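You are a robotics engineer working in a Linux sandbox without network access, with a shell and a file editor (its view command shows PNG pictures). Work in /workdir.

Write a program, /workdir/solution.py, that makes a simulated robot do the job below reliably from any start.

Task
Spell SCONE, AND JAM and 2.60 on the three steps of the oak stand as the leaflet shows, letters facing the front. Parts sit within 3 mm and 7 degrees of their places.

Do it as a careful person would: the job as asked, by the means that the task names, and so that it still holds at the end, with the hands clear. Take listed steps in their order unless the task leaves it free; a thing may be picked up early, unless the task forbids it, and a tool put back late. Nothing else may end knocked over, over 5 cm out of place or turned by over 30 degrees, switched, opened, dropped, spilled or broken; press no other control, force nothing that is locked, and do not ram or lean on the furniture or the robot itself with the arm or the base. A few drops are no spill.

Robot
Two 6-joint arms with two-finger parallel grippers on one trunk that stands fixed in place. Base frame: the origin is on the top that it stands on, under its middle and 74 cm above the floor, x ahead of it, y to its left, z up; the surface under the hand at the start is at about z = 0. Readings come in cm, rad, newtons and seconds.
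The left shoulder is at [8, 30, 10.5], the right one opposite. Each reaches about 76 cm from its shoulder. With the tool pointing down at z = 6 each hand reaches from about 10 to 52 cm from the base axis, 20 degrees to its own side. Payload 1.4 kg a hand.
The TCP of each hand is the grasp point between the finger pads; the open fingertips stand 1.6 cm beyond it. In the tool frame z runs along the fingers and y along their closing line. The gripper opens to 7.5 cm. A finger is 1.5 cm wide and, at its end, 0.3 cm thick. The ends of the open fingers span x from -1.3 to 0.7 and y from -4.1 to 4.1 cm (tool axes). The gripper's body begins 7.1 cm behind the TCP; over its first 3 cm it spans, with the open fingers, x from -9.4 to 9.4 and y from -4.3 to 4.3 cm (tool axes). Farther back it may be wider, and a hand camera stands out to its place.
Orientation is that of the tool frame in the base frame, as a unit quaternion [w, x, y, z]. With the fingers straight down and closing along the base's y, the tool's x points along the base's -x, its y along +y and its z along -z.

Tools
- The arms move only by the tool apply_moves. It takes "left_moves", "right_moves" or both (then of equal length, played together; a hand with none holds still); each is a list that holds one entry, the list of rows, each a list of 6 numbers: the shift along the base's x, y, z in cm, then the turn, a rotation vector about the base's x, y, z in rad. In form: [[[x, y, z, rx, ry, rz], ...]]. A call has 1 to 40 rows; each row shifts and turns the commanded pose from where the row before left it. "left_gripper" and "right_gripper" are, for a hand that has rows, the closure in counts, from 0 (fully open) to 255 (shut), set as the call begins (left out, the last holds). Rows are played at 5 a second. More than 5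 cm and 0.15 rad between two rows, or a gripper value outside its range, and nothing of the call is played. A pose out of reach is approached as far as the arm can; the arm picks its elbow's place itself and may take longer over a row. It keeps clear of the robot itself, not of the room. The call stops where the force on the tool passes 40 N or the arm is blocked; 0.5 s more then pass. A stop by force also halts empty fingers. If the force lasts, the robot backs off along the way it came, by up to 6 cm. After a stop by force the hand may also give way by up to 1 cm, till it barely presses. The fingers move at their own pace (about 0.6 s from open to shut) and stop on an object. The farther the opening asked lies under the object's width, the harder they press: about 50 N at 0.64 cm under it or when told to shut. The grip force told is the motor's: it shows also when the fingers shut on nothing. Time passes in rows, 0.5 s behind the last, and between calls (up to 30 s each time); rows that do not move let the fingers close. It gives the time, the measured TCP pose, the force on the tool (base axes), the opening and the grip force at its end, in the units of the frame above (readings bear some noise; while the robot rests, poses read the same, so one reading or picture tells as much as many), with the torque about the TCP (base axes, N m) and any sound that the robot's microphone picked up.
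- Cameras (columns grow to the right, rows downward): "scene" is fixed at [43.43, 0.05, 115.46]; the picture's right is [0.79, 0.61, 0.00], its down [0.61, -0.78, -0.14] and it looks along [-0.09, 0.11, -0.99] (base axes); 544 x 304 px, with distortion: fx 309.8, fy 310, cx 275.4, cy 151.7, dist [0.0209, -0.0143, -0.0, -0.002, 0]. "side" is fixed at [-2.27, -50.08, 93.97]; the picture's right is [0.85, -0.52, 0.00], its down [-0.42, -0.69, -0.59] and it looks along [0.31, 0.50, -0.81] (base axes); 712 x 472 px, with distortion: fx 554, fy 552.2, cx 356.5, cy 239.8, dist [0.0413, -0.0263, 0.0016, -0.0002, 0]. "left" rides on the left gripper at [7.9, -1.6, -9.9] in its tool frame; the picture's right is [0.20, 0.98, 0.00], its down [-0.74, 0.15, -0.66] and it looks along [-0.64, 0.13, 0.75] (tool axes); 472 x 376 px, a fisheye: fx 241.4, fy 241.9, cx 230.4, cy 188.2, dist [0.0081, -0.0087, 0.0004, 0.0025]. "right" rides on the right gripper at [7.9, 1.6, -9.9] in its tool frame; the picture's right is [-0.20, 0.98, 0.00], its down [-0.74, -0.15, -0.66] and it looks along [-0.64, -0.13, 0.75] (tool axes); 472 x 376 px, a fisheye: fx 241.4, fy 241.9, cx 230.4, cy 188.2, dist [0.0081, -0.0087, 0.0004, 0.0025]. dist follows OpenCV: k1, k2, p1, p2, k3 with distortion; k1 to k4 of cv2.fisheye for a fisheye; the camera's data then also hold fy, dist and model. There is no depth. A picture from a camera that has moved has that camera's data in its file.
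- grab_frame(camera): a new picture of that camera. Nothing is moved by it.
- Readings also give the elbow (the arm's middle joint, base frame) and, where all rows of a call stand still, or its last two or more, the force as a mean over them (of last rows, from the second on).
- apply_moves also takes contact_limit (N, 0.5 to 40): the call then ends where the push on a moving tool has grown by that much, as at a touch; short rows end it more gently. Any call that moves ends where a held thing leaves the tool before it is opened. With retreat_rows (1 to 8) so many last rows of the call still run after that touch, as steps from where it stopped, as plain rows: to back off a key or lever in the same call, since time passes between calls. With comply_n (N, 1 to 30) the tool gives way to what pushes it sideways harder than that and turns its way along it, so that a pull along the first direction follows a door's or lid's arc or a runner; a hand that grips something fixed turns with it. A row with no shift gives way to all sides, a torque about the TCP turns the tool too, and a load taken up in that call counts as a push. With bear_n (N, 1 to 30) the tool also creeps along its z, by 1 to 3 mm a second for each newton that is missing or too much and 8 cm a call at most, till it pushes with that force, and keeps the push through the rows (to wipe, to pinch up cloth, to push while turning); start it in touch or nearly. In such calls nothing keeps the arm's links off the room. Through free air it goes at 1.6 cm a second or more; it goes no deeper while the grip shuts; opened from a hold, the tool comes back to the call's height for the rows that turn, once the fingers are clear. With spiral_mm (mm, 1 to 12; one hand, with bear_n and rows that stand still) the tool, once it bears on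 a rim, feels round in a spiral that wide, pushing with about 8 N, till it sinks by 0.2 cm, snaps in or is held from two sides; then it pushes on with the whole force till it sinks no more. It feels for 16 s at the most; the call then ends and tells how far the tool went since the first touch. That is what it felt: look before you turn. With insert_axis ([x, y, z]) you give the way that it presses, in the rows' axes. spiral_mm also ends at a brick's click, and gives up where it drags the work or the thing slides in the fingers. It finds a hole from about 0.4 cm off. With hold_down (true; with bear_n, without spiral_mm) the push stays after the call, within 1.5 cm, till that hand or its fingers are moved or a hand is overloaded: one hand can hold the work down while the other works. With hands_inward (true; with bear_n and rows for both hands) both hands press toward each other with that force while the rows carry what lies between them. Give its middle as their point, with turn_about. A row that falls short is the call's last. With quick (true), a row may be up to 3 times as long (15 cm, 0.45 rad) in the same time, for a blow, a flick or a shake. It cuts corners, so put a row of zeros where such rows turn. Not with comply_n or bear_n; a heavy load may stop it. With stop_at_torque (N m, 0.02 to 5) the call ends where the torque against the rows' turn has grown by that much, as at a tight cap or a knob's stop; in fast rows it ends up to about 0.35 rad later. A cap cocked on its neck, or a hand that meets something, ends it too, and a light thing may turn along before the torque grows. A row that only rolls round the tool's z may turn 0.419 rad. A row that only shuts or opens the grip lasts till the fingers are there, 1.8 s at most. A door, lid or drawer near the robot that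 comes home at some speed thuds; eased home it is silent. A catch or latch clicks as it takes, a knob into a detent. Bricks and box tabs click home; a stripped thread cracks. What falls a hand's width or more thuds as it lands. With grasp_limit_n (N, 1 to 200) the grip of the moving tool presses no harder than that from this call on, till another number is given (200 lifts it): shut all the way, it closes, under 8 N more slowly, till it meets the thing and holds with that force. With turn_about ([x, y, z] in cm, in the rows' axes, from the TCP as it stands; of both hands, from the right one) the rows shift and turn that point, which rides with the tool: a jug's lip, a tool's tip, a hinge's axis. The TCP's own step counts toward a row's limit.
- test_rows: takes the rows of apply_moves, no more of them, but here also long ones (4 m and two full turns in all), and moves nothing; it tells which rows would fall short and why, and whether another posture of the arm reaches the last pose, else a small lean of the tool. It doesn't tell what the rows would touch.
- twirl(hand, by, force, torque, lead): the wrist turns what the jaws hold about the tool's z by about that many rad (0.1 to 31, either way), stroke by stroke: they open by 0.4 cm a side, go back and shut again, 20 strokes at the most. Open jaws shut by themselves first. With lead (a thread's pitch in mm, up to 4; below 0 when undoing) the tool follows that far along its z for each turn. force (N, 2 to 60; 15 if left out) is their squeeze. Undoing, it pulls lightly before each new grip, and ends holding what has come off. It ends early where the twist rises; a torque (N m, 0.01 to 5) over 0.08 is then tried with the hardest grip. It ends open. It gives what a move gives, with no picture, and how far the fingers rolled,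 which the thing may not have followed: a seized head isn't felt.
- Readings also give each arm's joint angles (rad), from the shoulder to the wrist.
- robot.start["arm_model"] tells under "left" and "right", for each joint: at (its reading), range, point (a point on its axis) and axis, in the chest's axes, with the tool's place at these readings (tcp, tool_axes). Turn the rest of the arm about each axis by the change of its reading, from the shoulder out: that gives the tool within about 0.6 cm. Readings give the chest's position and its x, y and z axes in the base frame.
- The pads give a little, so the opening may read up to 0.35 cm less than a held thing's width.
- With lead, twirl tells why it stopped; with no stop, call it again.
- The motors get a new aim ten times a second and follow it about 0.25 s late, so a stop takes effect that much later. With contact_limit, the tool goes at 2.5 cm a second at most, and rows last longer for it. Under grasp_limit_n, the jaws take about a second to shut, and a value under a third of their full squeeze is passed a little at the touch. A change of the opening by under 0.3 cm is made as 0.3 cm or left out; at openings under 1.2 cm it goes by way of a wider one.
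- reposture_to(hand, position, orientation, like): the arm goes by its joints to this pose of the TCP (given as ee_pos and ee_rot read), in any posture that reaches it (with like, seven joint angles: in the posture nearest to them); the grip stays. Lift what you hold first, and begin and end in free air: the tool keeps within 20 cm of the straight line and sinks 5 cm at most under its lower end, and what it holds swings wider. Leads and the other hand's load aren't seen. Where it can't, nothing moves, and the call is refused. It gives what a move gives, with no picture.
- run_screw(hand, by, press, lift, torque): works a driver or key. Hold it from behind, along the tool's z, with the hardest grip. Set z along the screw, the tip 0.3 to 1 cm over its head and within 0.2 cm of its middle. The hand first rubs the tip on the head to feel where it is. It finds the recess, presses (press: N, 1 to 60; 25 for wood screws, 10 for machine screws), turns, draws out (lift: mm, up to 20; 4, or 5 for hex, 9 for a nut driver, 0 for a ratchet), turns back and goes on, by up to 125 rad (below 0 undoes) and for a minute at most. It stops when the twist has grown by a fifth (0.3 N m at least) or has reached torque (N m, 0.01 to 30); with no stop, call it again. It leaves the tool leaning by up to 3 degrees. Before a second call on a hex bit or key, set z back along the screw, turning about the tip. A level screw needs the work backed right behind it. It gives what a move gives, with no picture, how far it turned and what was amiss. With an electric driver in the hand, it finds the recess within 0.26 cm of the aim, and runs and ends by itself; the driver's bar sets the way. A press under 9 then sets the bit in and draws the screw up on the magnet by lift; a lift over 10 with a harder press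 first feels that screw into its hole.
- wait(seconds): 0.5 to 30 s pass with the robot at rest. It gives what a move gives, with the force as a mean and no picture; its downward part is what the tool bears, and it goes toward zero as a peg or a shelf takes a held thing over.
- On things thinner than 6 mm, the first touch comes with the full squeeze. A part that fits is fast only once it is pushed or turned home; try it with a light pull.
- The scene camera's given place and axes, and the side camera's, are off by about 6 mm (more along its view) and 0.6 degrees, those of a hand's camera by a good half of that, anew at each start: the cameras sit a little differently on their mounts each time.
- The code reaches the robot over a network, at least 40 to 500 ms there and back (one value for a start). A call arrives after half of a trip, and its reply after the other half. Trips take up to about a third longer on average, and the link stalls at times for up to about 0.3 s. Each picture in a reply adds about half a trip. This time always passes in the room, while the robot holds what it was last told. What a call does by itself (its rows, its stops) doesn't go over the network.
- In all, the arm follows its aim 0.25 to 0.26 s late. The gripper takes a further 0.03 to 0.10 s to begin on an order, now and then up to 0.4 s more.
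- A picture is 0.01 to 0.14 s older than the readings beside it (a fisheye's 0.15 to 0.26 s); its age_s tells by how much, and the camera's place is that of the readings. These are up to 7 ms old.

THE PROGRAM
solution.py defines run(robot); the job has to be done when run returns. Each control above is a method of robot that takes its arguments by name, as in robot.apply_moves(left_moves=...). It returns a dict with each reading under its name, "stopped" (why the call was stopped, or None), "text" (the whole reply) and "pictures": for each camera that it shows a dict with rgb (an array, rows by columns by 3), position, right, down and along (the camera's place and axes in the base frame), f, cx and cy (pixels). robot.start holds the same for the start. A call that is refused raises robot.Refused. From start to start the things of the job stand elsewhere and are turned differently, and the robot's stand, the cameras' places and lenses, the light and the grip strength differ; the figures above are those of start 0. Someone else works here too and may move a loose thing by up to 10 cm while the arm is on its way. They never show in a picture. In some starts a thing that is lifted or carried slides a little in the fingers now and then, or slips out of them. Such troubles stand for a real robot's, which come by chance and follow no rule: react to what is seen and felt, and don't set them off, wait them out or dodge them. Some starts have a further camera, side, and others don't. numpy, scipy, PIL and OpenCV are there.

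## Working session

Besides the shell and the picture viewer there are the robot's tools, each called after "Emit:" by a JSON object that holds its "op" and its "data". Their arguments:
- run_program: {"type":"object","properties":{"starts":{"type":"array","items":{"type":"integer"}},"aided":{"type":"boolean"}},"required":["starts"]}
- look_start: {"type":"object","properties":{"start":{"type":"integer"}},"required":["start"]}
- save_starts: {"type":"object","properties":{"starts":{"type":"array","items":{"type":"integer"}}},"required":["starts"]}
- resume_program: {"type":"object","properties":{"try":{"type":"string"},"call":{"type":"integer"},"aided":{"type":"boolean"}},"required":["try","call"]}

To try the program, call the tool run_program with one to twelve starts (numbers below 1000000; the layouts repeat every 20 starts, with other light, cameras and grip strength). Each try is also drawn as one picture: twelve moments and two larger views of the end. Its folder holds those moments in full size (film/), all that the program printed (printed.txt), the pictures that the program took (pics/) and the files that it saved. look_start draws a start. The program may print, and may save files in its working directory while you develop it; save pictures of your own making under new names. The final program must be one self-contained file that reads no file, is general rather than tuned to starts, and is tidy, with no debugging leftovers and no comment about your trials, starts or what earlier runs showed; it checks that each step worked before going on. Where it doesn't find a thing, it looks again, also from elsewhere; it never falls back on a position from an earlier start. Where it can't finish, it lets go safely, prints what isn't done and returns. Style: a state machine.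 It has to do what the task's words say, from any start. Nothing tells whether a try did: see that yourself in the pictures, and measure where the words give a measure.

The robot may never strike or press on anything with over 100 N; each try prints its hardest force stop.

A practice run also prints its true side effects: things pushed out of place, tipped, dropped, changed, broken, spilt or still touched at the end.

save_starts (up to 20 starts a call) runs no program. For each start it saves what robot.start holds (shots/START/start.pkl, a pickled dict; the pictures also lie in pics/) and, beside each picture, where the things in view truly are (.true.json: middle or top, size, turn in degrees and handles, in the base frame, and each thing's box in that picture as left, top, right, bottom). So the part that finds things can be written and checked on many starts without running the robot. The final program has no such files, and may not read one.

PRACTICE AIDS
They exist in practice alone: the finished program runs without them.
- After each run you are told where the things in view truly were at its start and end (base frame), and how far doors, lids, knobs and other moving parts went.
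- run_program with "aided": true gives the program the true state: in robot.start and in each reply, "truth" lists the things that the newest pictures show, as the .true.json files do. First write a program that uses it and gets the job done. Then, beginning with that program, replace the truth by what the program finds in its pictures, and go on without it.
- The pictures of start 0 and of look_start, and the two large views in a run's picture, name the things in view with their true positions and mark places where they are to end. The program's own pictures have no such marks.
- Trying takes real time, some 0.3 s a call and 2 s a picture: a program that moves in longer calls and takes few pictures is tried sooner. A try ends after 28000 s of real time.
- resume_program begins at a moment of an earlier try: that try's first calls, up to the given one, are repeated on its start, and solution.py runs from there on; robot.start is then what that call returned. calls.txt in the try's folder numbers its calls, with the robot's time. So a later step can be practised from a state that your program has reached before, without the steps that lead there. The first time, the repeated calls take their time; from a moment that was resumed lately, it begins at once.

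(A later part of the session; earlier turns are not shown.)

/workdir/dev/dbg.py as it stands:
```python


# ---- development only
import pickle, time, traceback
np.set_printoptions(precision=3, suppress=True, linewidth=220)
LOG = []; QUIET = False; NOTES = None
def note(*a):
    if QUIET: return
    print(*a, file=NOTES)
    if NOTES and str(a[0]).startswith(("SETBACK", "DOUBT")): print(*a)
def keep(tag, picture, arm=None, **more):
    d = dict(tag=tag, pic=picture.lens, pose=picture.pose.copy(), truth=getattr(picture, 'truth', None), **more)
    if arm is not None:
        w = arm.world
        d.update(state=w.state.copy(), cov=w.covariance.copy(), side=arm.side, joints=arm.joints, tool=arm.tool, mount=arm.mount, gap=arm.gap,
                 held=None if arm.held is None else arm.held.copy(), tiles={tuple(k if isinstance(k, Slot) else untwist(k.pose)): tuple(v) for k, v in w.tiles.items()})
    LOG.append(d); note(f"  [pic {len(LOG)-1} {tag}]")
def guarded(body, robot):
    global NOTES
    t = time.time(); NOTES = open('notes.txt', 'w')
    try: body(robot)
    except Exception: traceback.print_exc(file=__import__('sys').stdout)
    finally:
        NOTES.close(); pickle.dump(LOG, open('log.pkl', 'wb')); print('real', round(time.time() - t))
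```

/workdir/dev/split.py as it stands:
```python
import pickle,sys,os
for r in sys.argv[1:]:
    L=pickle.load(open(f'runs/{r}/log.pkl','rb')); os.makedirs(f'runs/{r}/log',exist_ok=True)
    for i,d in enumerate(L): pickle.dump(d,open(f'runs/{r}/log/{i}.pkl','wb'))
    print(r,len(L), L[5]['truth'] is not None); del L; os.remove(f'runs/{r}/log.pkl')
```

```bash
cd /workdir && export OMP_NUM_THREADS=1 OPENBLAS_NUM_THREADS=1; sed -n '77,110p;458,530p' runs/024_start511/notes.txt | sed 's/  */ /g' | cut -c1-150; python3 dev/split.py 024_start511; cat dev/v_pics.py
```

```text
STATE search
 path 0
 > 25 rows t=79.0 gap=1.97 F=[ 0.4 -0.7 0.6] [19.035 52.496 22.048]
 arrival 0.14
 path 0
 > 18 rows t=83.3 gap=2.35 F=[0.2 0.7 0.1] {'right_gripper': 176} [ 44.619 -11.925 13.079]
 arrival 0.34
 stand n=235 share=0.77 doubt=0.6 [-0.009 0.024 0.02 -0.587 0.404 0.179]
 board n=386 share=0.70 doubt=0.1 [-0.001 -0.001 -0.002 -0.028 -0.076 0.047]
 [pic 7 glance]
 examine [43.931 8.509 2.063]
 path 0
 > 21 rows t=89.0 gap=2.35 F=[0.9 0.4 0.7] {'right_gripper': 176} [47.336 0.416 10.393]
 arrival 0.18
 stand n=66 share=0.67 doubt=0.6 [ 0. -0.005 0. -0.119 0.097 0.135]
 board n=230 share=0.79 doubt=0.3 [ 0.003 -0.003 -0.001 0.053 0.14 0.334]
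 [pic 8 glance]
 path 81
 > 19 rows t=95.3 gap=2.35 F=[-1.9 -0.2 -0.9] {'right_gripper': 176} [35.21 -0.831 22.449]
 arrival 0.3
 stand n=529 share=0.86 doubt=0.6 [ 0.006 0.005 -0.001 0.105 0.062 0.089]
 board n=657 share=0.74 doubt=0.1 [ 0.001 -0.001 0.001 -0.018 -0.005 0.039]
 [pic 9 glance]
 path 1
 > 13 rows t=99.5 gap=2.35 F=[ 0. -0.3 -0.7] {'right_gripper': 176} [29.666 17.495 13.992]
 arrival 0.31
 stand n=360 share=0.86 doubt=0.6 [ 0.021 -0.001 -0.008 0.174 0.156 0.531]
 board n=571 share=0.65 doubt=0.1 [ 0.001 0.002 0.001 -0.046 0.058 0.032]
 [pic 10 glance]
 path 83
 > 29 rows t=107.9 gap=2.35 F=[-1. 0. 0.2] {'right_gripper': 176} [ 42.685 -12.535 14.407]
 arrival 0.26
 stand n=256 share=0.76 doubt=0.5 [-0.007 0.001 0.002 -0.185 0.193 -0.268]
 board n=272 share=0.72 doubt=0.1 [-0.001 -0. -0.001 0.013 -0.004 -0.059]
STATE search
 path 0
 > 8 rows t=396.8 gap=2.29 F=[1.1 1.8 1.8] {'right_gripper': 176} [31.768 4.657 21.709]
 arrival 0.22
 stand n=422 share=0.78 doubt=0.5 [ 0.008 -0.001 -0.003 0.217 0.035 0.199]
 board n=300 share=0.66 doubt=0.1 [ 0.002 -0. 0. 0. 0.012 0.065]
 [pic 53 glance]
 path 89
 > 24 rows t=403.9 gap=2.29 F=[-0.9 -0.7 -1.3] {'right_gripper': 176} [46.166 -7.555 14.472]
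 arrival 0.17
 stand n=172 share=0.68 doubt=0.5 [ 0.002 -0.001 0.007 -0.105 0.122 0.081]
 board n=316 share=0.67 doubt=0.1 [-0.003 0.003 0.001 -0.161 0.001 -0.189]
 [pic 54 glance]
 examine [43.793 8.344 1.916]
 path 0
 > 7 rows t=406.6 gap=2.29 F=[-2.4 -0.8 -0.6] {'right_gripper': 176} [47.554 0.75 9.324]
 arrival 0.23
 stand n=57 share=0.76 doubt=0.5 [ 0.003 0.001 -0.003 0.101 -0.044 0.203]
 board n=212 share=0.72 doubt=0.2 [-0. -0.002 -0. 0.055 -0.013 0.037]
 [pic 55 glance]
 path 0
 > 4 rows t=408.7 gap=2.29 F=[-1.4 -0.6 -0.5] {'right_gripper': 176} [47.613 0.744 10.018]
 arrival 0.39
 stand n=61 share=0.76 doubt=0.4 [ 0. 0.001 0.004 -0.203 0.133 0.002]
 board n=178 share=0.82 doubt=0.2 [ 0.001 -0.001 -0. 0.044 0.036 0.057]
 [pic 56 glance]
 options [19.882 19.593]
 find [ 8.843 41.099] None [43.829 9.389 1.4 ] [ 0. -1. 0.]
 readings [(0.19, 'M'), (0.02, 'M'), (0.14, 'M'), (-0.04, 'M')]
FOUND None None [-3.434 7.729 1.4 ] [ 0. 1. -0.]
STATE choose
STATE shove
===== SHOVE 0.5028976927480607 1
 path 0
 > 24 rows t=421.1 gap=2.29 F=[ 0.3 -0.3 0.7] [ 19.056 -52.197 21.886]
 arrival 0.34
 path 434
 > 31 rows t=432.1 gap=0.0 F=[0.4 0.9 2.5] {'left_gripper': 255} stopped in row 28 (left hand): the force on the tool passed its limit at 47 N (the re
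setback: the hand was stopped: stopped in row 28 (left hand): the force on the tool passed its limit at 47 N (the readings are from after the stop); t
STATE regroup
 > 7 rows t=434.2 gap=0.0 F=[-1.9 0.4 -0.1] [44.78 9.756 13.199]
 arrival 0.41
STATE choose
STATE shove
===== SHOVE inf None
setback: no hand can get at the tile M
STATE regroup
 eased 0.065
 > 8 rows t=438.9 gap=0.0 F=[-0.9 0.2 -1.1] [44.909 11.503 16.111]
 arrival 0.16
STATE choose
STATE search
 examine [43.829 9.389 1.4 ]
 path 0
 > 20 rows t=443.8 gap=0.0 F=[-0.2 1. 0.6] [19.168 52.393 21.685]
 arrival 0.38
 path 0
 > 26 rows t=449.7 gap=2.29 F=[-2. -0.8 -0.4] {'right_gripper': 176} [47.615 2.871 9.922]
 arrival 0.28
 board n=225 share=0.64 doubt=0.5 [ 0.003 -0.001 -0.003 0.201 0.006 0.224]
 [pic 57 glance]
 path 275
 > 19 rows t=457.8 gap=2.29 F=[-0.2 -0.4 -0.6] {'right_gripper': 176} [33.82 5.701 20.418]
 arrival 0.34
 stand n=351 share=0.85 doubt=0.6 [ 0.011 0.003 -0.003 0.301 -0.07 0.293]
 board n=403 share=0.75 doubt=0.1 [ 0. 0.001 -0.001 -0.008 -0.005 0.01 ]
 [pic 58 glance]
 path 10
 > 14 rows t=462.5 gap=2.29 F=[-1.8 -0.8 -0.5] {'right_gripper': 176} [ 43.819 -13.379 16.071]
 arrival 0.36
 stand n=251 share=0.80 doubt=0.5 [-0.004 0.002 0.005 -0.149 0.142 -0.191]
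 board n=378 share=0.72 doubt=0.1 [-0. 0. -0.002 0.057 -0.073 -0.013]
 [pic 59 glance]
024_start511 80 True
import sys; sys.path.insert(0,'dev')
from lib import *
r=sys.argv[1]; ims=[];lab=[]
for i in eval(sys.argv[2]):
    d=one(r,i); p,w=restore(d)
    sp=[moved(TILE_WIRE,w.seat(s)) for s in w.tiles if isinstance(s,Spot)]
    if d.get('held') is not None: sp.append(moved(TILE_WIRE,d['tool']@d['held']))
    ims.append(overlay(p,[np.vstack(sp)] if sp else [],2,(110,30,360,270),.9)); lab.append(str(i))
sheet(ims,'v/a.png',4,1,lab)
```

```bash
cd /workdir && export OMP_NUM_THREADS=1 OPENBLAS_NUM_THREADS=1; sed -n '110,128p;530,545p' runs/024_start511/notes.txt | sed 's/  */ /g' | grep -v "arrival\|share" | cut -c1-150;  sed -n '495p' runs/024_start511/notes.txt | tail -c 40; python3 dev/v_like.py 024_start511 "[7,8,9,10,55,57]"; grep -n "stopped\|force" runs/024_start511/calls.txt | cut -c1-300 | head -3
```

```text
 [pic 11 glance]
 path 1
 > 10 rows t=111.4 gap=2.35 F=[-2.3 -1.1 0.2] {'right_gripper': 176} [49.551 2.136 11.4 ]
 [pic 12 glance]
 path 0
 > 28 rows t=118.5 gap=2.35 F=[ 0.5 0.9 -0.3] [ 18.902 -52.395 21.99 ]
 path 0
 > 10 rows t=121.2 gap=2.29 F=[-0.6 -0.1 0.3] {'left_gripper': 176} [35.957 37.296 15.943]
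 [pic 13 glance]
 path 0
 > 10 rows t=124.6 gap=2.29 F=[0. 0.9 0.3] [18.994 52.55 22.003]
 [pic 59 glance]
 path 110
 > 35 rows t=472.3 gap=2.29 F=[ 1. -1.2 0.3] {'right_gripper': 176} [27.48 16.996 14.069]
 [pic 60 glance]
 path 102
 > 28 rows t=480.6 gap=2.29 F=[ 0.1 0.2 -0.8] [ 19.066 -52.64 22.055]
 path 0
 > 26 rows t=486.5 gap=2.29 F=[ 0.2 0.8 -1. ] {'left_gripper': 176} [40.419 25.085 20.301]
 [pic 61 glance]
the measured one [44.18   8.117 10.458]
```

View /workdir/v/a.png

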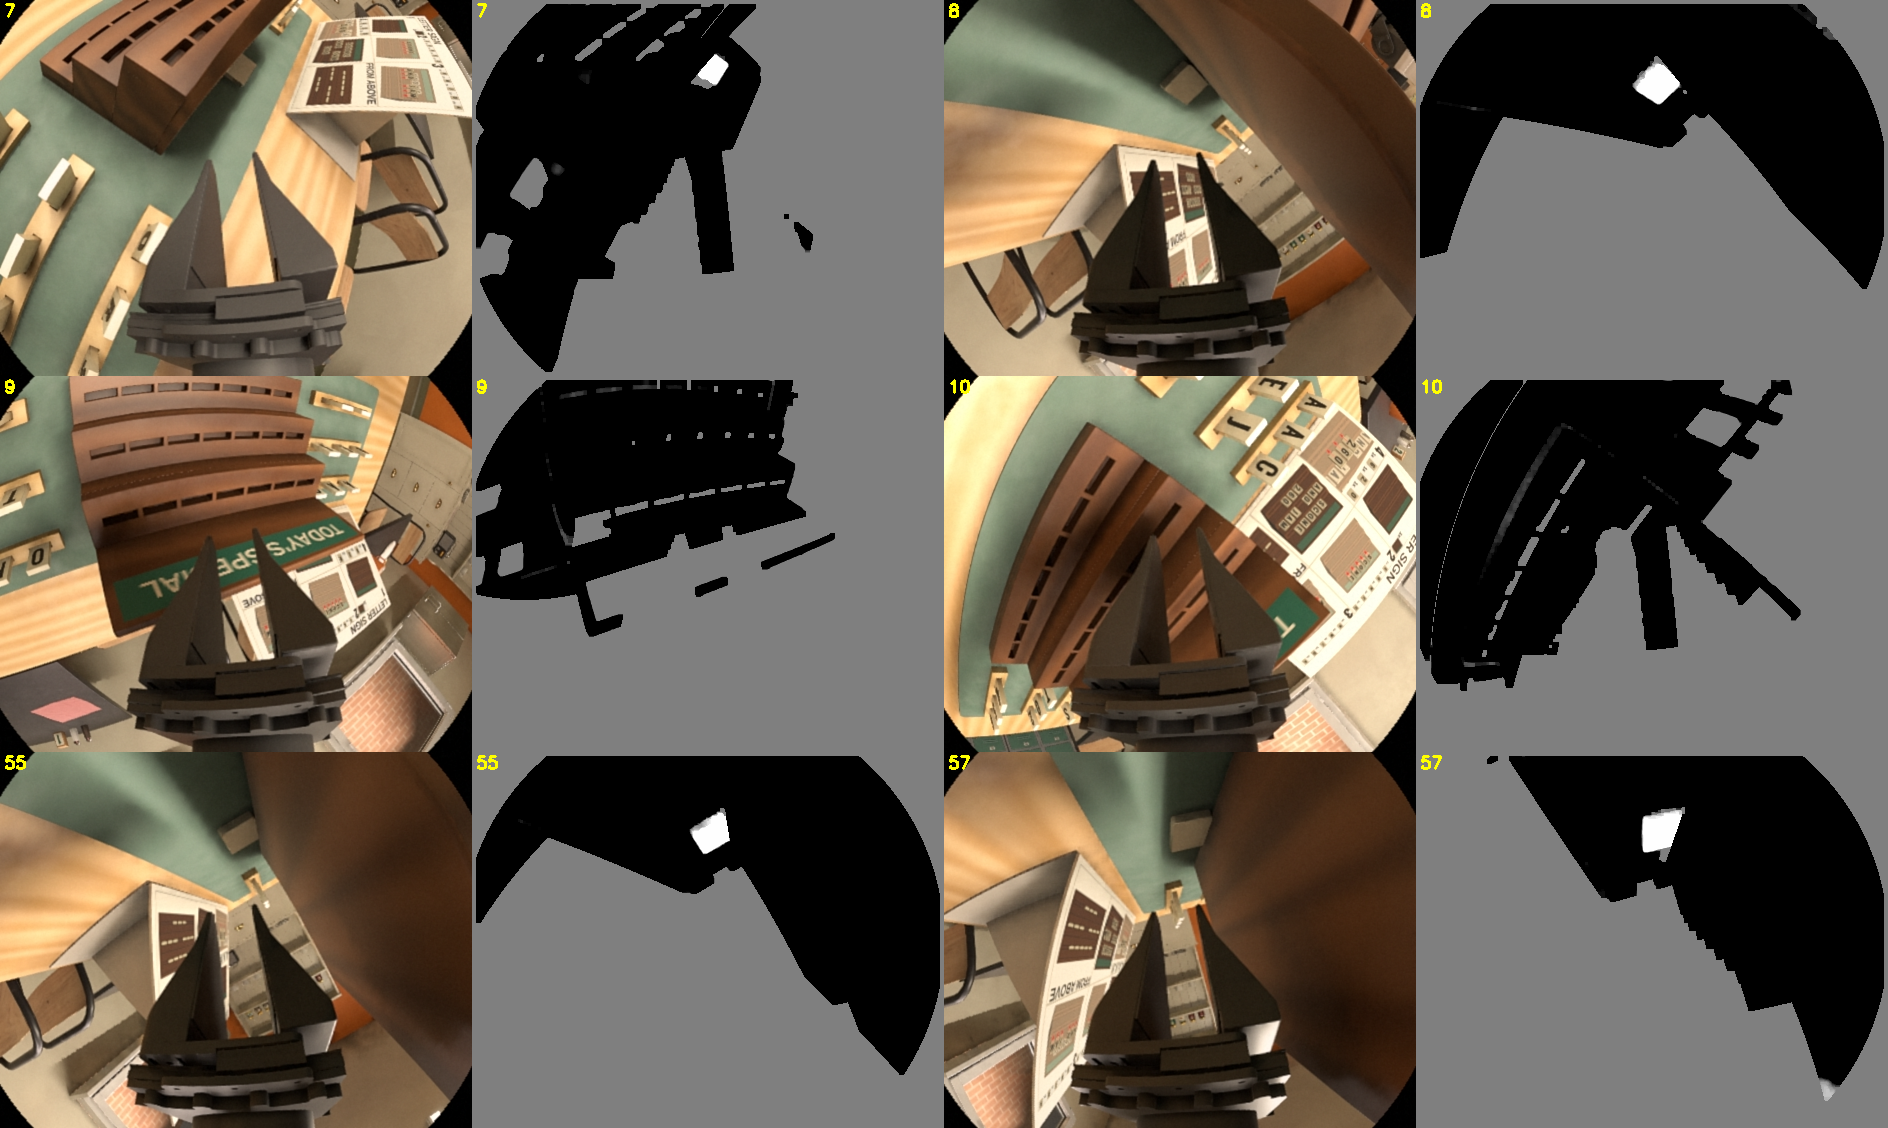

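```bash
cd /workdir && grep -n "def examine" -A18 runs/024_start511/solution.py; grep -n "def view_of" -A8 runs/024_start511/solution.py; diff <(cat /tmp/src_023/g_job.py) src/g_job.py | head -120; ls -la --time-style=full-iso src /tmp/e*.py
```

```text
1847:    def examine(self, place, views):
1848-        """Add views of a place from several sides; note the tile there, and tell its glyph."""
1849-        world = self.world
1850-        note("   examine", place)  # dbg
1851-        world.hazards.append(Boxes([place - (2, 2, 3), place + (2, 2, 3.5)]))
1852-        for _ in range(5):
1853-            if len(views) < 3:
1854-                views += self.view_of(place + AROUND, 18, views)
1855-        middle, slot = find_tile(views, place, world) if len(views) > 1 else (None, None)
1856-        if middle is None:
1857-            return None
1858-        spot = Spot(inverse(world.frame("board")) @ middle @ inverse(TILE_MIDDLE), sure=False)
1859-        world.tiles[spot] = Tile(self.glyph, False)
1860-        return self.identify(spot, views, slot)
1861-
1862-    def identify(self, spot, views, slot=None):
1863-        """Read a loose tile, looking at both its faces if need be, and note it anew; its glyph."""
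1864-        world = self.world
1865-        glyph, pose = read_tile(views, spot, world, self.glyph)
1805:    def view_of(self, targets, distance, earlier=(), facing=0.3 * UP):
1806-        """A list of one view of the targets from another side than before, or an empty one."""
1807-        eyes = [view.picture.eye for view in earlier]
1808-        view = self.aim_at(targets, distance, eyes, facing) and self.arm.view()
1809-        return [view] if view else []
1810-
1811-    def mislay(self, place):
1812-        """Give up the belief that a tile is at a place, but still keep clear of it."""
1813-        self.clue = (self.world.seat(place) @ TILE_MIDDLE)[:3, 3]
53a54,59
>     def take_turn(self, side):
>         """Park the other arm and let this one work."""
>         self.arms[-side].park()
>         self.arm = self.arms[side]
>         return self.arm
> 
90,91c96
<         self.arm = arm
<         arm.other.park()
---
>         self.take_turn(arm.side)
139,140c144
<             arm.other.park()
<             self.arm = arm
---
>             self.take_turn(arm.side)
250,252c254,255
<             self.efforts[goal] += PATIENCE // 2
<             self.mislay(sources[0].place)
<             raise Setback(f"no hand can get at the tile {self.glyph}")
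---
>             self.transfer = routers[0].best_shove()
>             return self.shove
255,256c258
<         self.arms[-self.transfer.side].park()
<         self.arm = self.arms[self.transfer.side]
---
>         self.take_turn(self.transfer.side)
323a326,349
> 
>     def shove(self):
>         """Push a tile that no grip can get at a little way towards open ground."""
>         world, (cost, side, course, source) = self.world, self.transfer
>         note("===== SHOVE", cost, side)  # dbg
>         if cost == np.inf:
>             self.efforts[self.goal] += PATIENCE // 2
>             self.mislay(source.place)
>             raise Setback(f"no hand can get at the tile {self.glyph}")
>         arm = self.take_turn(side)
>         course = inverse(world.seat(*source)) @ course
>         clear = arm.space(0.0).standoff(world.seat(*source) @ course[0], np.eye(4))
>         arm.travel(clear, 0.0)
>         arm.glance()
>         arm.glide(world.seat(*source) @ course[0])
>         arm.glance()
>         course = world.seat(*source) @ course
>         self.mislay(source.place)
>         self.clue += (course[-1] - course[1])[:3, 3] * 0.7
>         rows = arm.glide(*course[1:], pace=0.3)
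>         note("   shoved", untwist(inverse(course[-1]) @ arm.tool), arm.force)  # dbg
>         arm.play(-rows[::-1])
>         arm.glide(clear)
>         return self.search
-rw-r--r-- 1 agent agent  3746 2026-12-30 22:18:57.571204888 +0000 /tmp/e.py
-rw-r--r-- 1 agent agent 11607 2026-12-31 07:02:22.704189818 +0000 /tmp/e1.py
-rw-r--r-- 1 agent agent  6377 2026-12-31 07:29:04.919597477 +0000 /tmp/e2.py
-rw-r--r-- 1 agent agent  1025 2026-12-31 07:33:13.920257478 +0000 /tmp/e3.py
-rw-r--r-- 1 agent agent  2666 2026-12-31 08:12:59.499347554 +0000 /tmp/e4.py
-rw-r--r-- 1 agent agent  3692 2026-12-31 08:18:14.110639631 +0000 /tmp/e5.py
-rw-r--r-- 1 agent agent  3325 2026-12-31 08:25:25.844371947 +0000 /tmp/e6.py

src:
total 132
drwxr-xr-x 2 agent agent  4096 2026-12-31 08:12:15.012483555 +0000 .
drwxr-xr-x 9 agent agent  4096 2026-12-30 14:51:52.715970454 +0000 ..
-rw-r--r-- 1 agent agent  5380 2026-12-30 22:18:57.588506117 +0000 a_geometry.py
-rw-r--r-- 1 agent agent 10800 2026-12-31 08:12:59.518285673 +0000 b_shapes.py
-rw-r--r-- 1 agent agent 11656 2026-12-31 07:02:22.742160954 +0000 c_vision.py
-rw-r--r-- 1 agent agent  3103 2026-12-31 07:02:22.746663404 +0000 c_wglyphs.py
-rw-r--r-- 1 agent agent  7270 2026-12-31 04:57:54.059903382 +0000 d_world.py
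-rw-r--r-- 1 agent agent 12888 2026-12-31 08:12:15.012483555 +0000 d_xloose.py
-rw-r--r-- 1 agent agent 20947 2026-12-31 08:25:25.861930397 +0000 e_plan.py
-rw-r--r-- 1 agent agent 11121 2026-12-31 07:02:22.741582994 +0000 f_arm.py
-rw-r--r-- 1 agent agent 26724 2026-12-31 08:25:25.861533607 +0000 g_job.py
```

```bash
cd /workdir; ls; ls src dev; wc -l src/*; cat dev/build.sh dev/final.sh dev/n.sh
```

```text
dev
ov.py
pics
runs
shots
solution.py
src
start0
v
dev:
a_gather.py
a_self.py
a_self2.py
a_self3.py
a_self4.py
a_tab.py
ba.py
base.py
build.sh
c1.py
c2.py
c_data.py
c_fit.py
c_plot.py
cls.py
dbg.py
e1.py
e2.py
e3.py
ed.py
episodes.pkl
ex.py
fake.py
feas.py
final.sh
fit1.pkl
g1.py
g2.py
g3.py
g4.py
g5.py
held.pkl
kin.py
l1.py
l2.py
l3.py
l4.py
lib.py
lock.pkl
mkfont.py
n.sh
ov.py
sheet.py
show.py
split.py
t_blob.py
t_coarse.py
t_col.py
t_col2.py
t_ep.py
t_find.py
t_fitroute.py
t_held.py
t_lock.py
t_loose.py
t_mt.py
t_over.py
t_path.py
t_read.py
t_replay.py
t_rescue.py
t_route.py
t_shove.py
t_slide.py
tba.py
truth.py
undef.py
v_ep.py
v_find.py
v_find2.py
v_held.py
v_like.py
v_loose.py
v_pics.py
v_wire.py
vis0.py
x_data.py
x_drop.py
x_drop2.py
x_drop3.py
x_over.py
x_pocket.py
x_survey.py
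x_test.py
zoom.py

src:
a_geometry.py
b_shapes.py
c_vision.py
c_wglyphs.py
d_world.py
d_xloose.py
e_plan.py
f_arm.py
g_job.py
   144 src/a_geometry.py
   226 src/b_shapes.py
   217 src/c_vision.py
    50 src/c_wglyphs.py
   139 src/d_world.py
   228 src/d_xloose.py
   401 src/e_plan.py
   250 src/f_arm.py
   551 src/g_job.py
  2206 total
#!/bin/bash
cd /workdir; cat src/*.py dev/dbg.py $1 > solution.py; python3 -c "import ast;ast.parse(open('solution.py').read())"
#!/bin/bash
# the final, self-contained program: the sources without their development lines
cd /workdir; cat src/*.py | grep -v '# dbg$' > solution.py
python3 - <<'PY'
import re,ast
s=open('/workdir/solution.py').read()
s=re.sub(r'\n*\n(# -{20,} )',r'\n\n\n\1',s)
open('/workdir/solution.py','w').write(s); ast.parse(s)
print(len(s.splitlines()),'lines; long:',sum(len(l)>100 for l in s.splitlines()))
PY
python3 dev/undef.py solution.py
#!/bin/bash
# compact notes: n.sh RUN
grep -n "STATE\|=====\|setback\|FOUND\|examine\|   find\|shoved\|SLID\|SHIFT\|JOLT\|DOUBT\|LOOKING\|SEAT\|   SET\|stopped" runs/$1/notes.txt | grep -v "STATE choose\|STATE regroup" | sed 's/Slot(owner=//; s/  */ /g' | cut -c1-${2:-130}
```

```bash
cd /workdir; cat src/g_job.py | head -290
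```

```text
# ------------------------------------------------------------------------------------------ job

# Where a hand looks at its half of the board from: out from the middle, back, height, turn, tilt.
VIEWPOINTS = [(22, -9, 21, -35, 15), (25, -6, 22, -10, 22), (28, -11, 20, 0, 15),
              (33, -6, 20, 15, 20), (29, -3, 22, 0, 25), (20, -4, 23, -25, 30)]
TRIAL_OFFSETS = [(0, 0), (0, 0), (0, 0.15), (0, -0.15), (0.2, 0), (-0.2, 0), (0.2, 0.15),
                 (-0.2, -0.15), (0.4, 0), (-0.4, 0), (0.2, -0.15), (-0.2, 0.15)]
AROUND = np.array([(0, 0, 0), (1, 0, 0), (-1, 0, 0), (0, 1, 0), (0, -1, 0)]) + 0.5 * UP
PATIENCE = 12       # transfers, searches and setbacks for one goal before the others go first
MOST_ROUNDS, MOST_SETBACKS = 5, 80


class Job:
    """The state machine: each state is a method that returns the next one.

    locate > survey > choose > take > carry > insert > release > choose ... > inspect > finish.
    A tile that goes astray takes the way of search > choose > gather > set_down > search ...,
    and any step that fails leads to regroup.
    """

    def __init__(self, robot):
        self.robot, self.world = robot, World()
        left, right = Arm(robot, self.world, "left"), Arm(robot, self.world, "right")
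        left.other, right.other = right, left
        self.arms, self.arm = {1: left, -1: right}, left
        self.goal = self.transfer = None
        self.lean = 0.0
        self.clue = None        # where a tile that has gone astray was last
        self.troubles = Setback, robot.Refused, ValueError
        self.setbacks, self.barred = [], []
        self.efforts, self.patience = Counter(), PATIENCE

    @property
    def glyph(self):
        return GOALS[self.goal]

    def run(self):
        state = self.locate
        while state:
            note("STATE", state.__name__)  # dbg
            try:
                state = state()
            except self.troubles as setback:
                print(f"Setback in {state.__name__}: {setback}")
                note("setback:", setback)  # dbg
                if isinstance(setback, ValueError): traceback.print_exc(file=NOTES)  # dbg
                self.setbacks.append(setback)
                self.efforts[self.goal] += 1
                hopeless = len(self.setbacks) > MOST_SETBACKS or self.efforts[None] > 4
                state = self.finish if hopeless else self.regroup if self.goal else self.locate

    def take_turn(self, side):
        """Park the other arm and let this one work."""
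        self.arms[-side].park()
        self.arm = self.arms[side]
        return self.arm

    # Finding things

    def locate(self):
        """Find the board from afar, and then the stand with a hand's camera from well above."""
        world, eyes, board_seen = self.world, [], False
        for _ in range(6):
            board_seen = board_seen or self.look_from_afar()
            if not self.aim_at(apply(world.frame("board"), 12 * AROUND), 33, eyes, 0.6 * UP):
                continue
            picture = self.arm.snap()
            keep("over", picture, self.arm)  # dbg
            eyes.append(picture.eye)
            board, stand = find_furniture(picture, self.arm.in_the_way())
            if board is not None and not board_seen:
                world.put("board", board, 3.0, 0.05)
            if stand is not None and "board" in world.found:
                world.put("stand", stand, 3.0, 0.06)
                if self.arm.register(picture, "stand"):
                    return self.survey if self.goal is None else self.realign
        raise Astray("the stand and the board can't be found")

    def look_from_afar(self):
        """Tell whether a fixed camera shows the board; follow the stand if it has been moved."""
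        arms = [Boxes(arm_boxes(arm.side, arm.joints)) for arm in self.arms.values()]
        for camera in filter(self.robot.start["pictures"].get, ("scene", "side")):
            picture = Picture(self.robot.grab_frame(camera=camera)["pictures"][camera])
            board, stand = find_furniture(picture, arms)
            if board is not None:
                self.world.put("board", board, 1.2, 0.012)
                if stand is not None and "stand" in self.world.found:
                    self.world.put("stand", stand, 1.5, 0.03)
                return True
        return False

    def rack_pictures(self, arm):
        """Pictures of an arm's half of the board from one viewpoint after another."""
        self.take_turn(arm.side)
        for out, back, height, swing, tilt in VIEWPOINTS:
            place = planar(-arm.side * out, back, (90 + arm.side * swing) * DEGREE, height)
            with contextlib.suppress(Setback):
                arm.go_looking(self.world.frame("board") @ place @ turn("y", -tilt * DEGREE) @ DOWN)
                picture = arm.look("board")
                arm.register(picture, "stand")
                yield picture

    def realign(self):
        """Get the board's exact place back."""
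        if next(self.rack_pictures(self.arm), None) is None:
            raise Astray("the racks can't be made out")
        return self.resume()

    def survey(self):
        """Read the tiles in the racks with the hands' cameras."""
        world, readings = self.world, {slot: [] for slot in RACK_SLOTS}
        for arm in self.arms.values():
            mine = [slot for slot in RACK_SLOTS if slot.x * arm.side < 0]
            for looks, picture in enumerate(self.rack_pictures(arm), 1):
                for slot in mine:
                    scores = glyph_scores(picture, world.seat(slot),
                                          world.solids(slot) + arm.in_the_way())
                    if scores is not None and scores.max() > 0.85:
                        readings[slot].append(scores)
                if looks > 1 and all(readings[slot] for slot in mine):
                    break
            if not any(readings[slot] for slot in mine):
                raise Astray(f"the {arm.name} hand can't make out its racks")
        slots = [slot for slot in RACK_SLOTS if readings[slot]]
        scores = np.array([np.mean(readings[slot], 0) for slot in slots])
        scores = scores[:, [GLYPHS.index(glyph) for glyph in TILE_SET]]
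        for row, column in zip(*linear_sum_assignment(scores, maximize=True)):
            world.tiles[slots[row]] = Tile(TILE_SET[column], False)
        note("read", "".join(tile.glyph or "?" for tile in world.tiles.values()), scores.max(1))  # dbg
        return self.choose

    def aim_at(self, targets, distance, eyes, facing=0.3 * UP):
        """Turn the better placed hand's camera on the targets; tell whether that could be done."""
        options = []
        for arm in self.arms.values():
            if arm.other.held is None:
                space = Space(self.world, arm.side, TAKING_GAP, arm.held)
                merit, tool = space.viewpoint(arm, targets, distance, eyes, facing)
                options.append((merit + 0.3 * (arm is self.arm), arm, tool))
        _, arm, tool = max(options, key=lambda option: option[0])
        if tool is not None:
            self.take_turn(arm.side)
            with contextlib.suppress(Unreachable):
                arm.go_looking(tool)
                return True
        return False

    def view_of(self, targets, distance, earlier=(), facing=0.3 * UP):
        """A list of one view of the targets from another side than before, or an empty one."""
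        eyes = [view.picture.eye for view in earlier]
        view = self.aim_at(targets, distance, eyes, facing) and self.arm.view()
        return [view] if view else []

    def mislay(self, place):
        """Give up the belief that a tile is at a place, but still keep clear of it."""
        self.clue = (self.world.seat(place) @ TILE_MIDDLE)[:3, 3]
        self.world.hazards.append(Boxes(TILE_BOX, self.world.seat(place), 0.2))
        self.world.tiles.pop(place, None)

    def search(self):
        """Look over the table for the tile that is wanted, first around where it was last."""
        world = self.world
        for place in [place for place, tile in world.tiles.items() if tile.glyph is None]:
            self.mislay(place)
        clue = world.frame("board")[:3, 3] + 30 * UP if self.clue is None else self.clue
        leads = [clue] if distance_to(world.solids(), clue[None, None]) < 3 else []
        ground, examined, views = world.ground(), [], []
        apart = np.linalg.norm(ground[:, None, :2] - ground[:, :2], axis=2)
        chance = np.exp(-np.linalg.norm((ground - clue)[:, :2], axis=1) / 6) + 0.003
        for _ in range(22):
            if leads:
                examined.append(min(leads, key=lambda lead: np.linalg.norm(lead - clue)))
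                views = []
                if self.examine(examined[-1], views) == self.glyph:
                    self.clue, world.hazards = None, []
                    return self.choose
            else:
                focus = apart[(np.exp(-(apart / 6) ** 2) @ chance).argmax()] < 8
                views = self.view_of(ground[focus], 25, views)
                chance[focus] *= 0.5
            for view in views:
                chance[view.sees(ground) & view.sees(ground + 2.5 * UP)] *= 0.1
                leads += view.blobs()
            leads = [lead for lead in leads
                     if all(np.linalg.norm((lead - place)[:2]) > 4 for place in examined)]
        self.clue, world.hazards = None, []
        self.efforts[self.goal] += PATIENCE
        raise Setback(f"a tile {self.glyph} can't be found")

    def examine(self, place, views):
        """Add views of a place from several sides; note the tile there, and tell its glyph."""
        world = self.world
        note("   examine", place)  # dbg
        world.hazards.append(Boxes([place - (2, 2, 3), place + (2, 2, 3.5)]))
        for _ in range(5):
            if len(views) < 3:
                views += self.view_of(place + AROUND, 18, views)
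        middle, slot = find_tile(views, place, world) if len(views) > 1 else (None, None)
        if middle is None:
            return None
        spot = Spot(inverse(world.frame("board")) @ middle @ inverse(TILE_MIDDLE), sure=False)
        world.tiles[spot] = Tile(self.glyph, False)
        return self.identify(spot, views, slot)

    def identify(self, spot, views, slot=None):
        """Read a loose tile, looking at both its faces if need be, and note it anew; its glyph."""
        world = self.world
        glyph, pose = read_tile(views, spot, world, self.glyph)
        for normal in (-pose[:3, 1], pose[:3, 1]):
            if glyph is None and -0.5 < normal[2] < 0.9:
                before = (pose @ TILE_MIDDLE)[:3, 3] + 1.5 * normal
                views += self.view_of(before + AROUND, 17, facing=1.5 * normal)
                glyph, pose = read_tile(views, spot, world, self.glyph)
        del world.tiles[spot]
        if slot and glyph and upright(pose):
            world.tiles[slot] = Tile(glyph, bool(pose[:3, 1] @ world.seat(slot)[:3, 1] < 0))
        else:
            spot = Spot(inverse(world.frame("board")) @ pose, sure=glyph is not None)
            world.tiles[spot] = Tile(glyph or self.glyph, False)
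        note("FOUND", glyph, slot, (spot.pose @ TILE_MIDDLE)[:3, 3], pose[2, :3])  # dbg
        return glyph or self.glyph

    # Deciding

    def in_place(self, slot):
        return slot in GOALS and self.world.tiles.get(slot) == Tile(GOALS[slot], False)

    def choose(self):
        """Settle which tile goes next, and how."""
        if self.clue is not None:
            return self.search
        world = self.world
        wanting = [slot for slot, glyph in GOALS.items() if not self.in_place(slot)
                   and (slot not in world.tiles or world.tiles[slot].glyph == glyph)]
        goal = next((slot for slot in wanting if self.efforts[slot] < self.patience), None)
        if goal is None and wanting and self.patience < MOST_ROUNDS * PATIENCE:
            self.patience += PATIENCE
            return self.choose
        if goal is None:
            return self.inspect
        if goal != self.goal:
            self.goal, self.barred = goal, []
        self.efforts[goal] += 1
        sources = [Stop(place, tile.turned) for place, tile in world.tiles.items()
                   if tile.glyph == self.glyph and not self.in_place(place)]
        if not sources:
            return self.search
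        sources = [stop for stop in sources if stop.place not in RACK_SLOTS] or sources
        routers = [Router(world, goal, source, self.barred) for source in sources]
        self.transfer = best_transfer(lambda leeway: [r.from_source(leeway) for r in routers])
        if self.transfer is None:
            self.transfer = routers[0].best_shove()
            return self.shove
        t = self.transfer  # dbg
        note(f"===== {self.glyph} cost {t.cost:.2f} side {t.side} width {width_in(t.grip):.1f} tilt {np.degrees(np.arccos(-(world.seat(*t.source) @ t.grip)[2, 2])):.0f}", *[(s.place.owner, s.place.pose[:3, 3], s.place.pose[2, :3], s.turned) for s in (t.source, t.target)])  # dbg
        self.take_turn(self.transfer.side)
        return self.gather if isinstance(self.transfer.source.place, Spot) else self.take

    def delivery(self):
        return self.set_down if isinstance(self.transfer.target.place, Spot) else self.carry

    def regroup(self):
        """Back off after a setback, and take stock of the hand and of the furniture."""
        arm, transfer = self.arm, self.transfer
        if arm.held is not None and not arm.gripping:
            self.clue, arm.held = (arm.tool @ arm.held @ TILE_MIDDLE)[:3, 3], None
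        elif transfer:
            self.barred.append((arm.side, transfer.source if arm.held is None else transfer.target))
        if arm.space().clearance(arm.joints[None])[0] < 3 or self.clue is not None:
            arm.rise(3.5)
        if isinstance(self.setbacks[-1], Astray) and self.efforts[self.goal] < self.patience:
            return self.locate
        return self.resume()

    def resume(self):
        return self.choose if self.arm.held is None else self.reroute

    def reroute(self):
        """Find another place for the tile in the hand: a spot, if it has proved hard to place."""
        arm, source = self.arm, self.transfer.source
        hard = isinstance(self.setbacks[-1], Misfit) or self.efforts[self.goal] >= self.patience

        def allowed(place):
            return (isinstance(place, Spot) or not hard) and (source.place.sure or not upright(place.pose))

        router = Router(self.world, self.goal, None, self.barred)
        transfer = best_transfer(lambda leeway: [router.from_hand(arm, allowed, leeway)])
        if transfer is None or self.efforts[self.goal] > self.patience + 3:
```

```bash
cd /workdir; cat src/g_job.py | tail -n +291
```

```text
            self.put_aside()
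            return self.choose
        self.transfer = transfer._replace(source=source)
        return self.delivery()

    # Handling a tile

    def take(self):
        """Take the tile out of its slot by its faces."""
        arm, world, grip, source = self.arm, self.world, self.transfer.grip, self.transfer.source
        lean = arm.space(without=source.place).docking(source, grip[None], True)[1][0]
        depth = SLOT_DEPTH[source.place.owner]
        above = off_tile(world.over(source, -depth, lean), grip)
        arm.travel(arm.space(TAKING_GAP).standoff(above, world.seat(*source)), TAKING_GAP)
        self.expect_tile(arm.look(source.place.owner), source.place)
        tile = world.over(source, -depth, lean)
        arm.glide(off_tile(tile, grip), tile @ grip)
        note("   off", untwist(inverse(tile @ grip) @ arm.tool))  # dbg
        return self.lift(depth + FREE)

    def gather(self):
        """Pick up a loose tile."""
        arm, world, grip, source = self.arm, self.world, self.transfer.grip, self.transfer.source
        gap = width_in(grip) + LOOSE_PLAY
        arm.travel(arm.space(gap).standoff(off_tile(world.seat(*source), grip), np.eye(4)), gap)
        self.expect_tile(arm.glance(), source.place)
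        arm.glide(off_tile(world.seat(*source), grip))
        self.expect_tile(arm.glance(), source.place)
        tile = world.seat(*source)
        arm.glide(off_tile(tile, grip), lifted(tile @ grip, 0.5), pace=0.5)
        arm.glide(lifted(tile @ grip, -0.05), pace=0.25)
        note("   off", untwist(inverse(tile @ grip) @ arm.tool), arm.force)  # dbg
        if np.linalg.norm(apply(arm.tool, PAD) - apply(tile @ grip, PAD)) > 0.6:
            raise Setback("the fingers can't get round the tile")
        return self.lift(2.0)

    def shove(self):
        """Push a tile that no grip can get at a little way towards open ground."""
        world, (cost, side, course, source) = self.world, self.transfer
        note("===== SHOVE", cost, side)  # dbg
        if cost == np.inf:
            self.efforts[self.goal] += PATIENCE // 2
            self.mislay(source.place)
            raise Setback(f"no hand can get at the tile {self.glyph}")
        arm = self.take_turn(side)
        course = inverse(world.seat(*source)) @ course
        clear = arm.space(0.0).standoff(world.seat(*source) @ course[0], np.eye(4))
        arm.travel(clear, 0.0)
        arm.glance()
        arm.glide(world.seat(*source) @ course[0])
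        arm.glance()
        course = world.seat(*source) @ course
        self.mislay(source.place)
        self.clue += (course[-1] - course[1])[:3, 3] * 0.7
        rows = arm.glide(*course[1:], pace=0.3)
        note("   shoved", untwist(inverse(course[-1]) @ arm.tool), arm.force)  # dbg
        arm.play(-rows[::-1])
        arm.glide(clear)
        return self.search

    def expect_tile(self, picture, place):
        """See that a tile is at its place, and follow a loose one that has shifted a little."""
        tile, loose = self.world.seat(place), isinstance(place, Spot)
        near, far = self.arm.match_tile(picture, tile, on_level(tile) if loose else IN_PLACE, place)
        if near.count > 40 and max(near.share, far.share / 2) < 0.15:
            self.mislay(place)
            raise Setback("the tile isn't where it was")
        if loose and far.beats(near):
            note("   SHIFTED")  # dbg
            place.pose = nudged(place.pose, far)

    def lift(self, height):
        """Shut the fingers on the tile, see how it sits between them, and lift it clear."""
        arm, world, source = self.arm, self.world, self.transfer.source
        if not arm.grip(self.transfer.grip):
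            self.mislay(source.place)
            raise Setback("the fingers missed the tile")
        del world.tiles[source.place]
        if isinstance(source.place, Slot):
            arm.glance([source.place.owner])
        arm.held = between_pads(inverse(arm.tool) @ world.seat(*source))
        note("   held", untwist(self.transfer.grip @ arm.held))  # dbg
        clear = shift(z=height) @ arm.tool
        arm.glide(clear, arm.space().standoff(clear, world.frame(source.place.owner)))
        return self.delivery()

    def hand_at(self, height, aside=(0, 0)):
        tile = self.world.over(self.transfer.target, height, self.lean) @ shift(*aside)
        return tile @ inverse(self.arm.held)

    def miss(self):
        """Where the held tile's foot is, seen from the mouth of the slot that it is to go into."""
        mouth = self.world.over(self.transfer.target, 0, self.lean)
        return (inverse(mouth) @ self.arm.tool @ self.arm.held)[:3, 3]

    def plan_docking(self):
        cost, lean = self.arm.space(loaded=False).docking(self.transfer.target,
                                                          inverse(self.arm.held)[None], False)
        note("   lean", lean, cost)  # dbg
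        self.lean = lean[0]
        return cost[0] < np.inf

    def watch(self):
        """Look at the slot and at the tile in the hand."""
        arm = self.arm
        if not arm.gripping:
            raise Setback("the tile has slipped out")
        if arm.notice_slide(arm.look(self.transfer.target.place.owner)) and not self.plan_docking():
            raise Setback("the tile has slid too far in the fingers")

    def carry(self):
        """Bring the tile close to its slot."""
        arm = self.arm
        self.plan_docking()
        arm.travel(arm.space().standoff(self.hand_at(FREE), self.world.seat(*self.transfer.target)))
        self.watch()
        return self.insert

    def insert(self):
        """Line the tile up over the slot by sight and ease it in; feel around if it won't go."""
        arm = self.arm
        arm.glide(self.hand_at(FREE), self.hand_at(HOVER))
        for aside in TRIAL_OFFSETS:
            self.watch()
            note("   MISS", self.miss(), aside)  # dbg
            if np.abs(self.miss()[:2] - aside).max() > 0.25:
                arm.glide(self.hand_at(HOVER, aside))
                self.watch()
                note("   MISS", self.miss(), aside)  # dbg
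            if self.ease_in(aside):
                return self.release
        raise Misfit("the tile won't go into its slot")

    def ease_in(self, aside):
        """Lower the tile into the slot's mouth, then home; if it sticks, back off and say so."""
        arm, home = self.arm, let_go_height(self.lean)
        rows = arm.glide(self.hand_at(HOVER - 0.1, aside), self.hand_at(-0.55, aside), pace=0.2)
        note("   DOWN", self.miss(), arm.force)  # dbg
        if self.miss()[2] < -0.33:
            rows = np.vstack([rows, arm.glide(self.hand_at(home, self.miss()[:2] / 2), pace=0.25)])
            note("   SEAT", self.miss(), arm.force)  # dbg
            if self.miss()[2] < home + 0.4:
                return True
        arm.play(-rows[::-1])
        return False

    def release(self):
        """Draw the fingers off the tile and see that it stands in its slot."""
        arm, world, target = self.arm, self.world, self.transfer.target
        above = arm.let_go(LEAVING_GAP - TILE_THICKNESS)
        world.tiles[target.place] = Tile(self.glyph, target.turned)
        arm.glide(above, arm.space().standoff(above, world.seat(*target)))
        if not self.stands_in(target):
            note("DOUBT")  # dbg
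            self.mislay(target.place)
        return self.choose

    def stands_in(self, stop):
        """Tell by its outline, or else by its glyph from other sides, whether a tile is home."""
        world, views = self.world, []
        picture = self.arm.look(stop.place.owner)
        for retries in (2, 1, 0):
            seat = world.seat(*stop)
            near, far = self.arm.match_tile(picture, seat, IN_PLACE, stop.place)
            if near.share > 0.45 and far.support < 1.3 * near.support:
                return True
            note("   LOOKING AGAIN")  # dbg
            view = retries and self.view_of(face_of(seat), 18, views, 0.6 * UP - seat[:3, 1])
            if not view:
                return False
            views, picture = views + view, view[0].picture
            if view[0].reads(self.glyph, world.seat(*stop), stop.place):
                return True

    def set_down(self):
        """Put the tile down at a spot on the table."""
        arm, world = self.arm, self.world
        spot = Spot(self.transfer.target.place.pose, self.transfer.source.place.sure)

        def hand_at(height):
            return shift(z=height) @ world.seat(spot) @ inverse(arm.held)

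        arm.travel(arm.space().standoff(hand_at(1.5), np.eye(4)))
        arm.glance()
        arm.glide(hand_at(1.5), hand_at(0.6))
        arm.glance()
        if not arm.gripping:
            raise Setback("the tile has slipped out")
        arm.glide(hand_at(-0.25), pace=0.2)
        note("   SET", untwist(inverse(hand_at(0)) @ arm.tool), arm.force)  # dbg
        above = arm.let_go(LOOSE_PLAY)
        world.tiles[spot] = Tile(self.glyph, False)
        arm.glide(above, arm.space().standoff(above, np.eye(4)))
        if np.abs(spot.pose[2, :3]).max() < 0.99:
            self.mislay(spot)
            return self.choose
        self.expect_tile(arm.glance(), spot)
        if not spot.sure:
            self.identify(spot, [])
        return self.choose

    def put_aside(self):
        """Lower the tile onto whatever lies below the hand, and let go of it there."""
        arm = self.arm
        postures = [arm.space().posture(shift(z=-drop) @ arm.tool) for drop in np.arange(0, 25, 0.3)]
        free = (arm.space().clearance(np.array(postures)) > 0.2) & (joint_room(np.array(postures)) > 0)
        with contextlib.suppress(Setback):
            arm.glide(arm.space().tool(postures[max(free.argmin() - 1, 0)]))
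        self.clue = (arm.tool @ arm.held @ TILE_MIDDLE)[:3, 3]
        arm.let_go(LOOSE_PLAY)
        arm.rise(5.0)

    # Ending

    def inspect(self):
        """Read the lines on the stand from the front; see to a tile that doesn't stand right."""
        world, views = self.world, []
        misread = Counter({slot: 0 for slot in GOALS if self.in_place(slot)})
        for _ in range(10):
            faces = {slot: face_of(world.seat(slot)) for slot in misread}
            if not faces:
                break
            first = next(iter(faces.values()))
            targets = np.vstack([face for face in faces.values()
                                 if np.linalg.norm(face[0] - first[0]) < 12])
            for view in self.view_of(targets, 22, views[-2:], 0.6 * UP - world.frame("stand")[:3, 1]):
                views.append(view)
                for slot in faces:
                    legible = view.reads(GOALS[slot], world.seat(slot), slot)
                    misread[slot] += legible is False
                    if legible:
                        del misread[slot]
                    elif misread[slot] > 1 and self.efforts[slot] < 4:
                        self.goal, self.barred = slot, []
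                        self.efforts[slot] += 1
                        self.mislay(slot)
                        return self.choose
        return self.finish

    def finish(self):
        """Let go, get the hands clear and tell what isn't done."""
        if self.arm.gripping:
            with contextlib.suppress(*self.troubles):
                self.put_aside()
        for arm in (self.arm, self.arm.other):
            for _ in range(3):
                try:
                    arm.park()
                except self.troubles:
                    arm.rise(3.0)
        for slot, glyph in GOALS.items():
            if not self.in_place(slot):
                step = ("bottom", "middle", "top")[[slot in row for row in STEP_SLOTS].index(True)]
                print(f"Not done: the {glyph} of the {step} step isn't in its place.")
        return None


def run(robot):
    guarded(lambda r: Job(r).run(), robot)  # dbg
    return  # dbg
    Job(robot).run()
```

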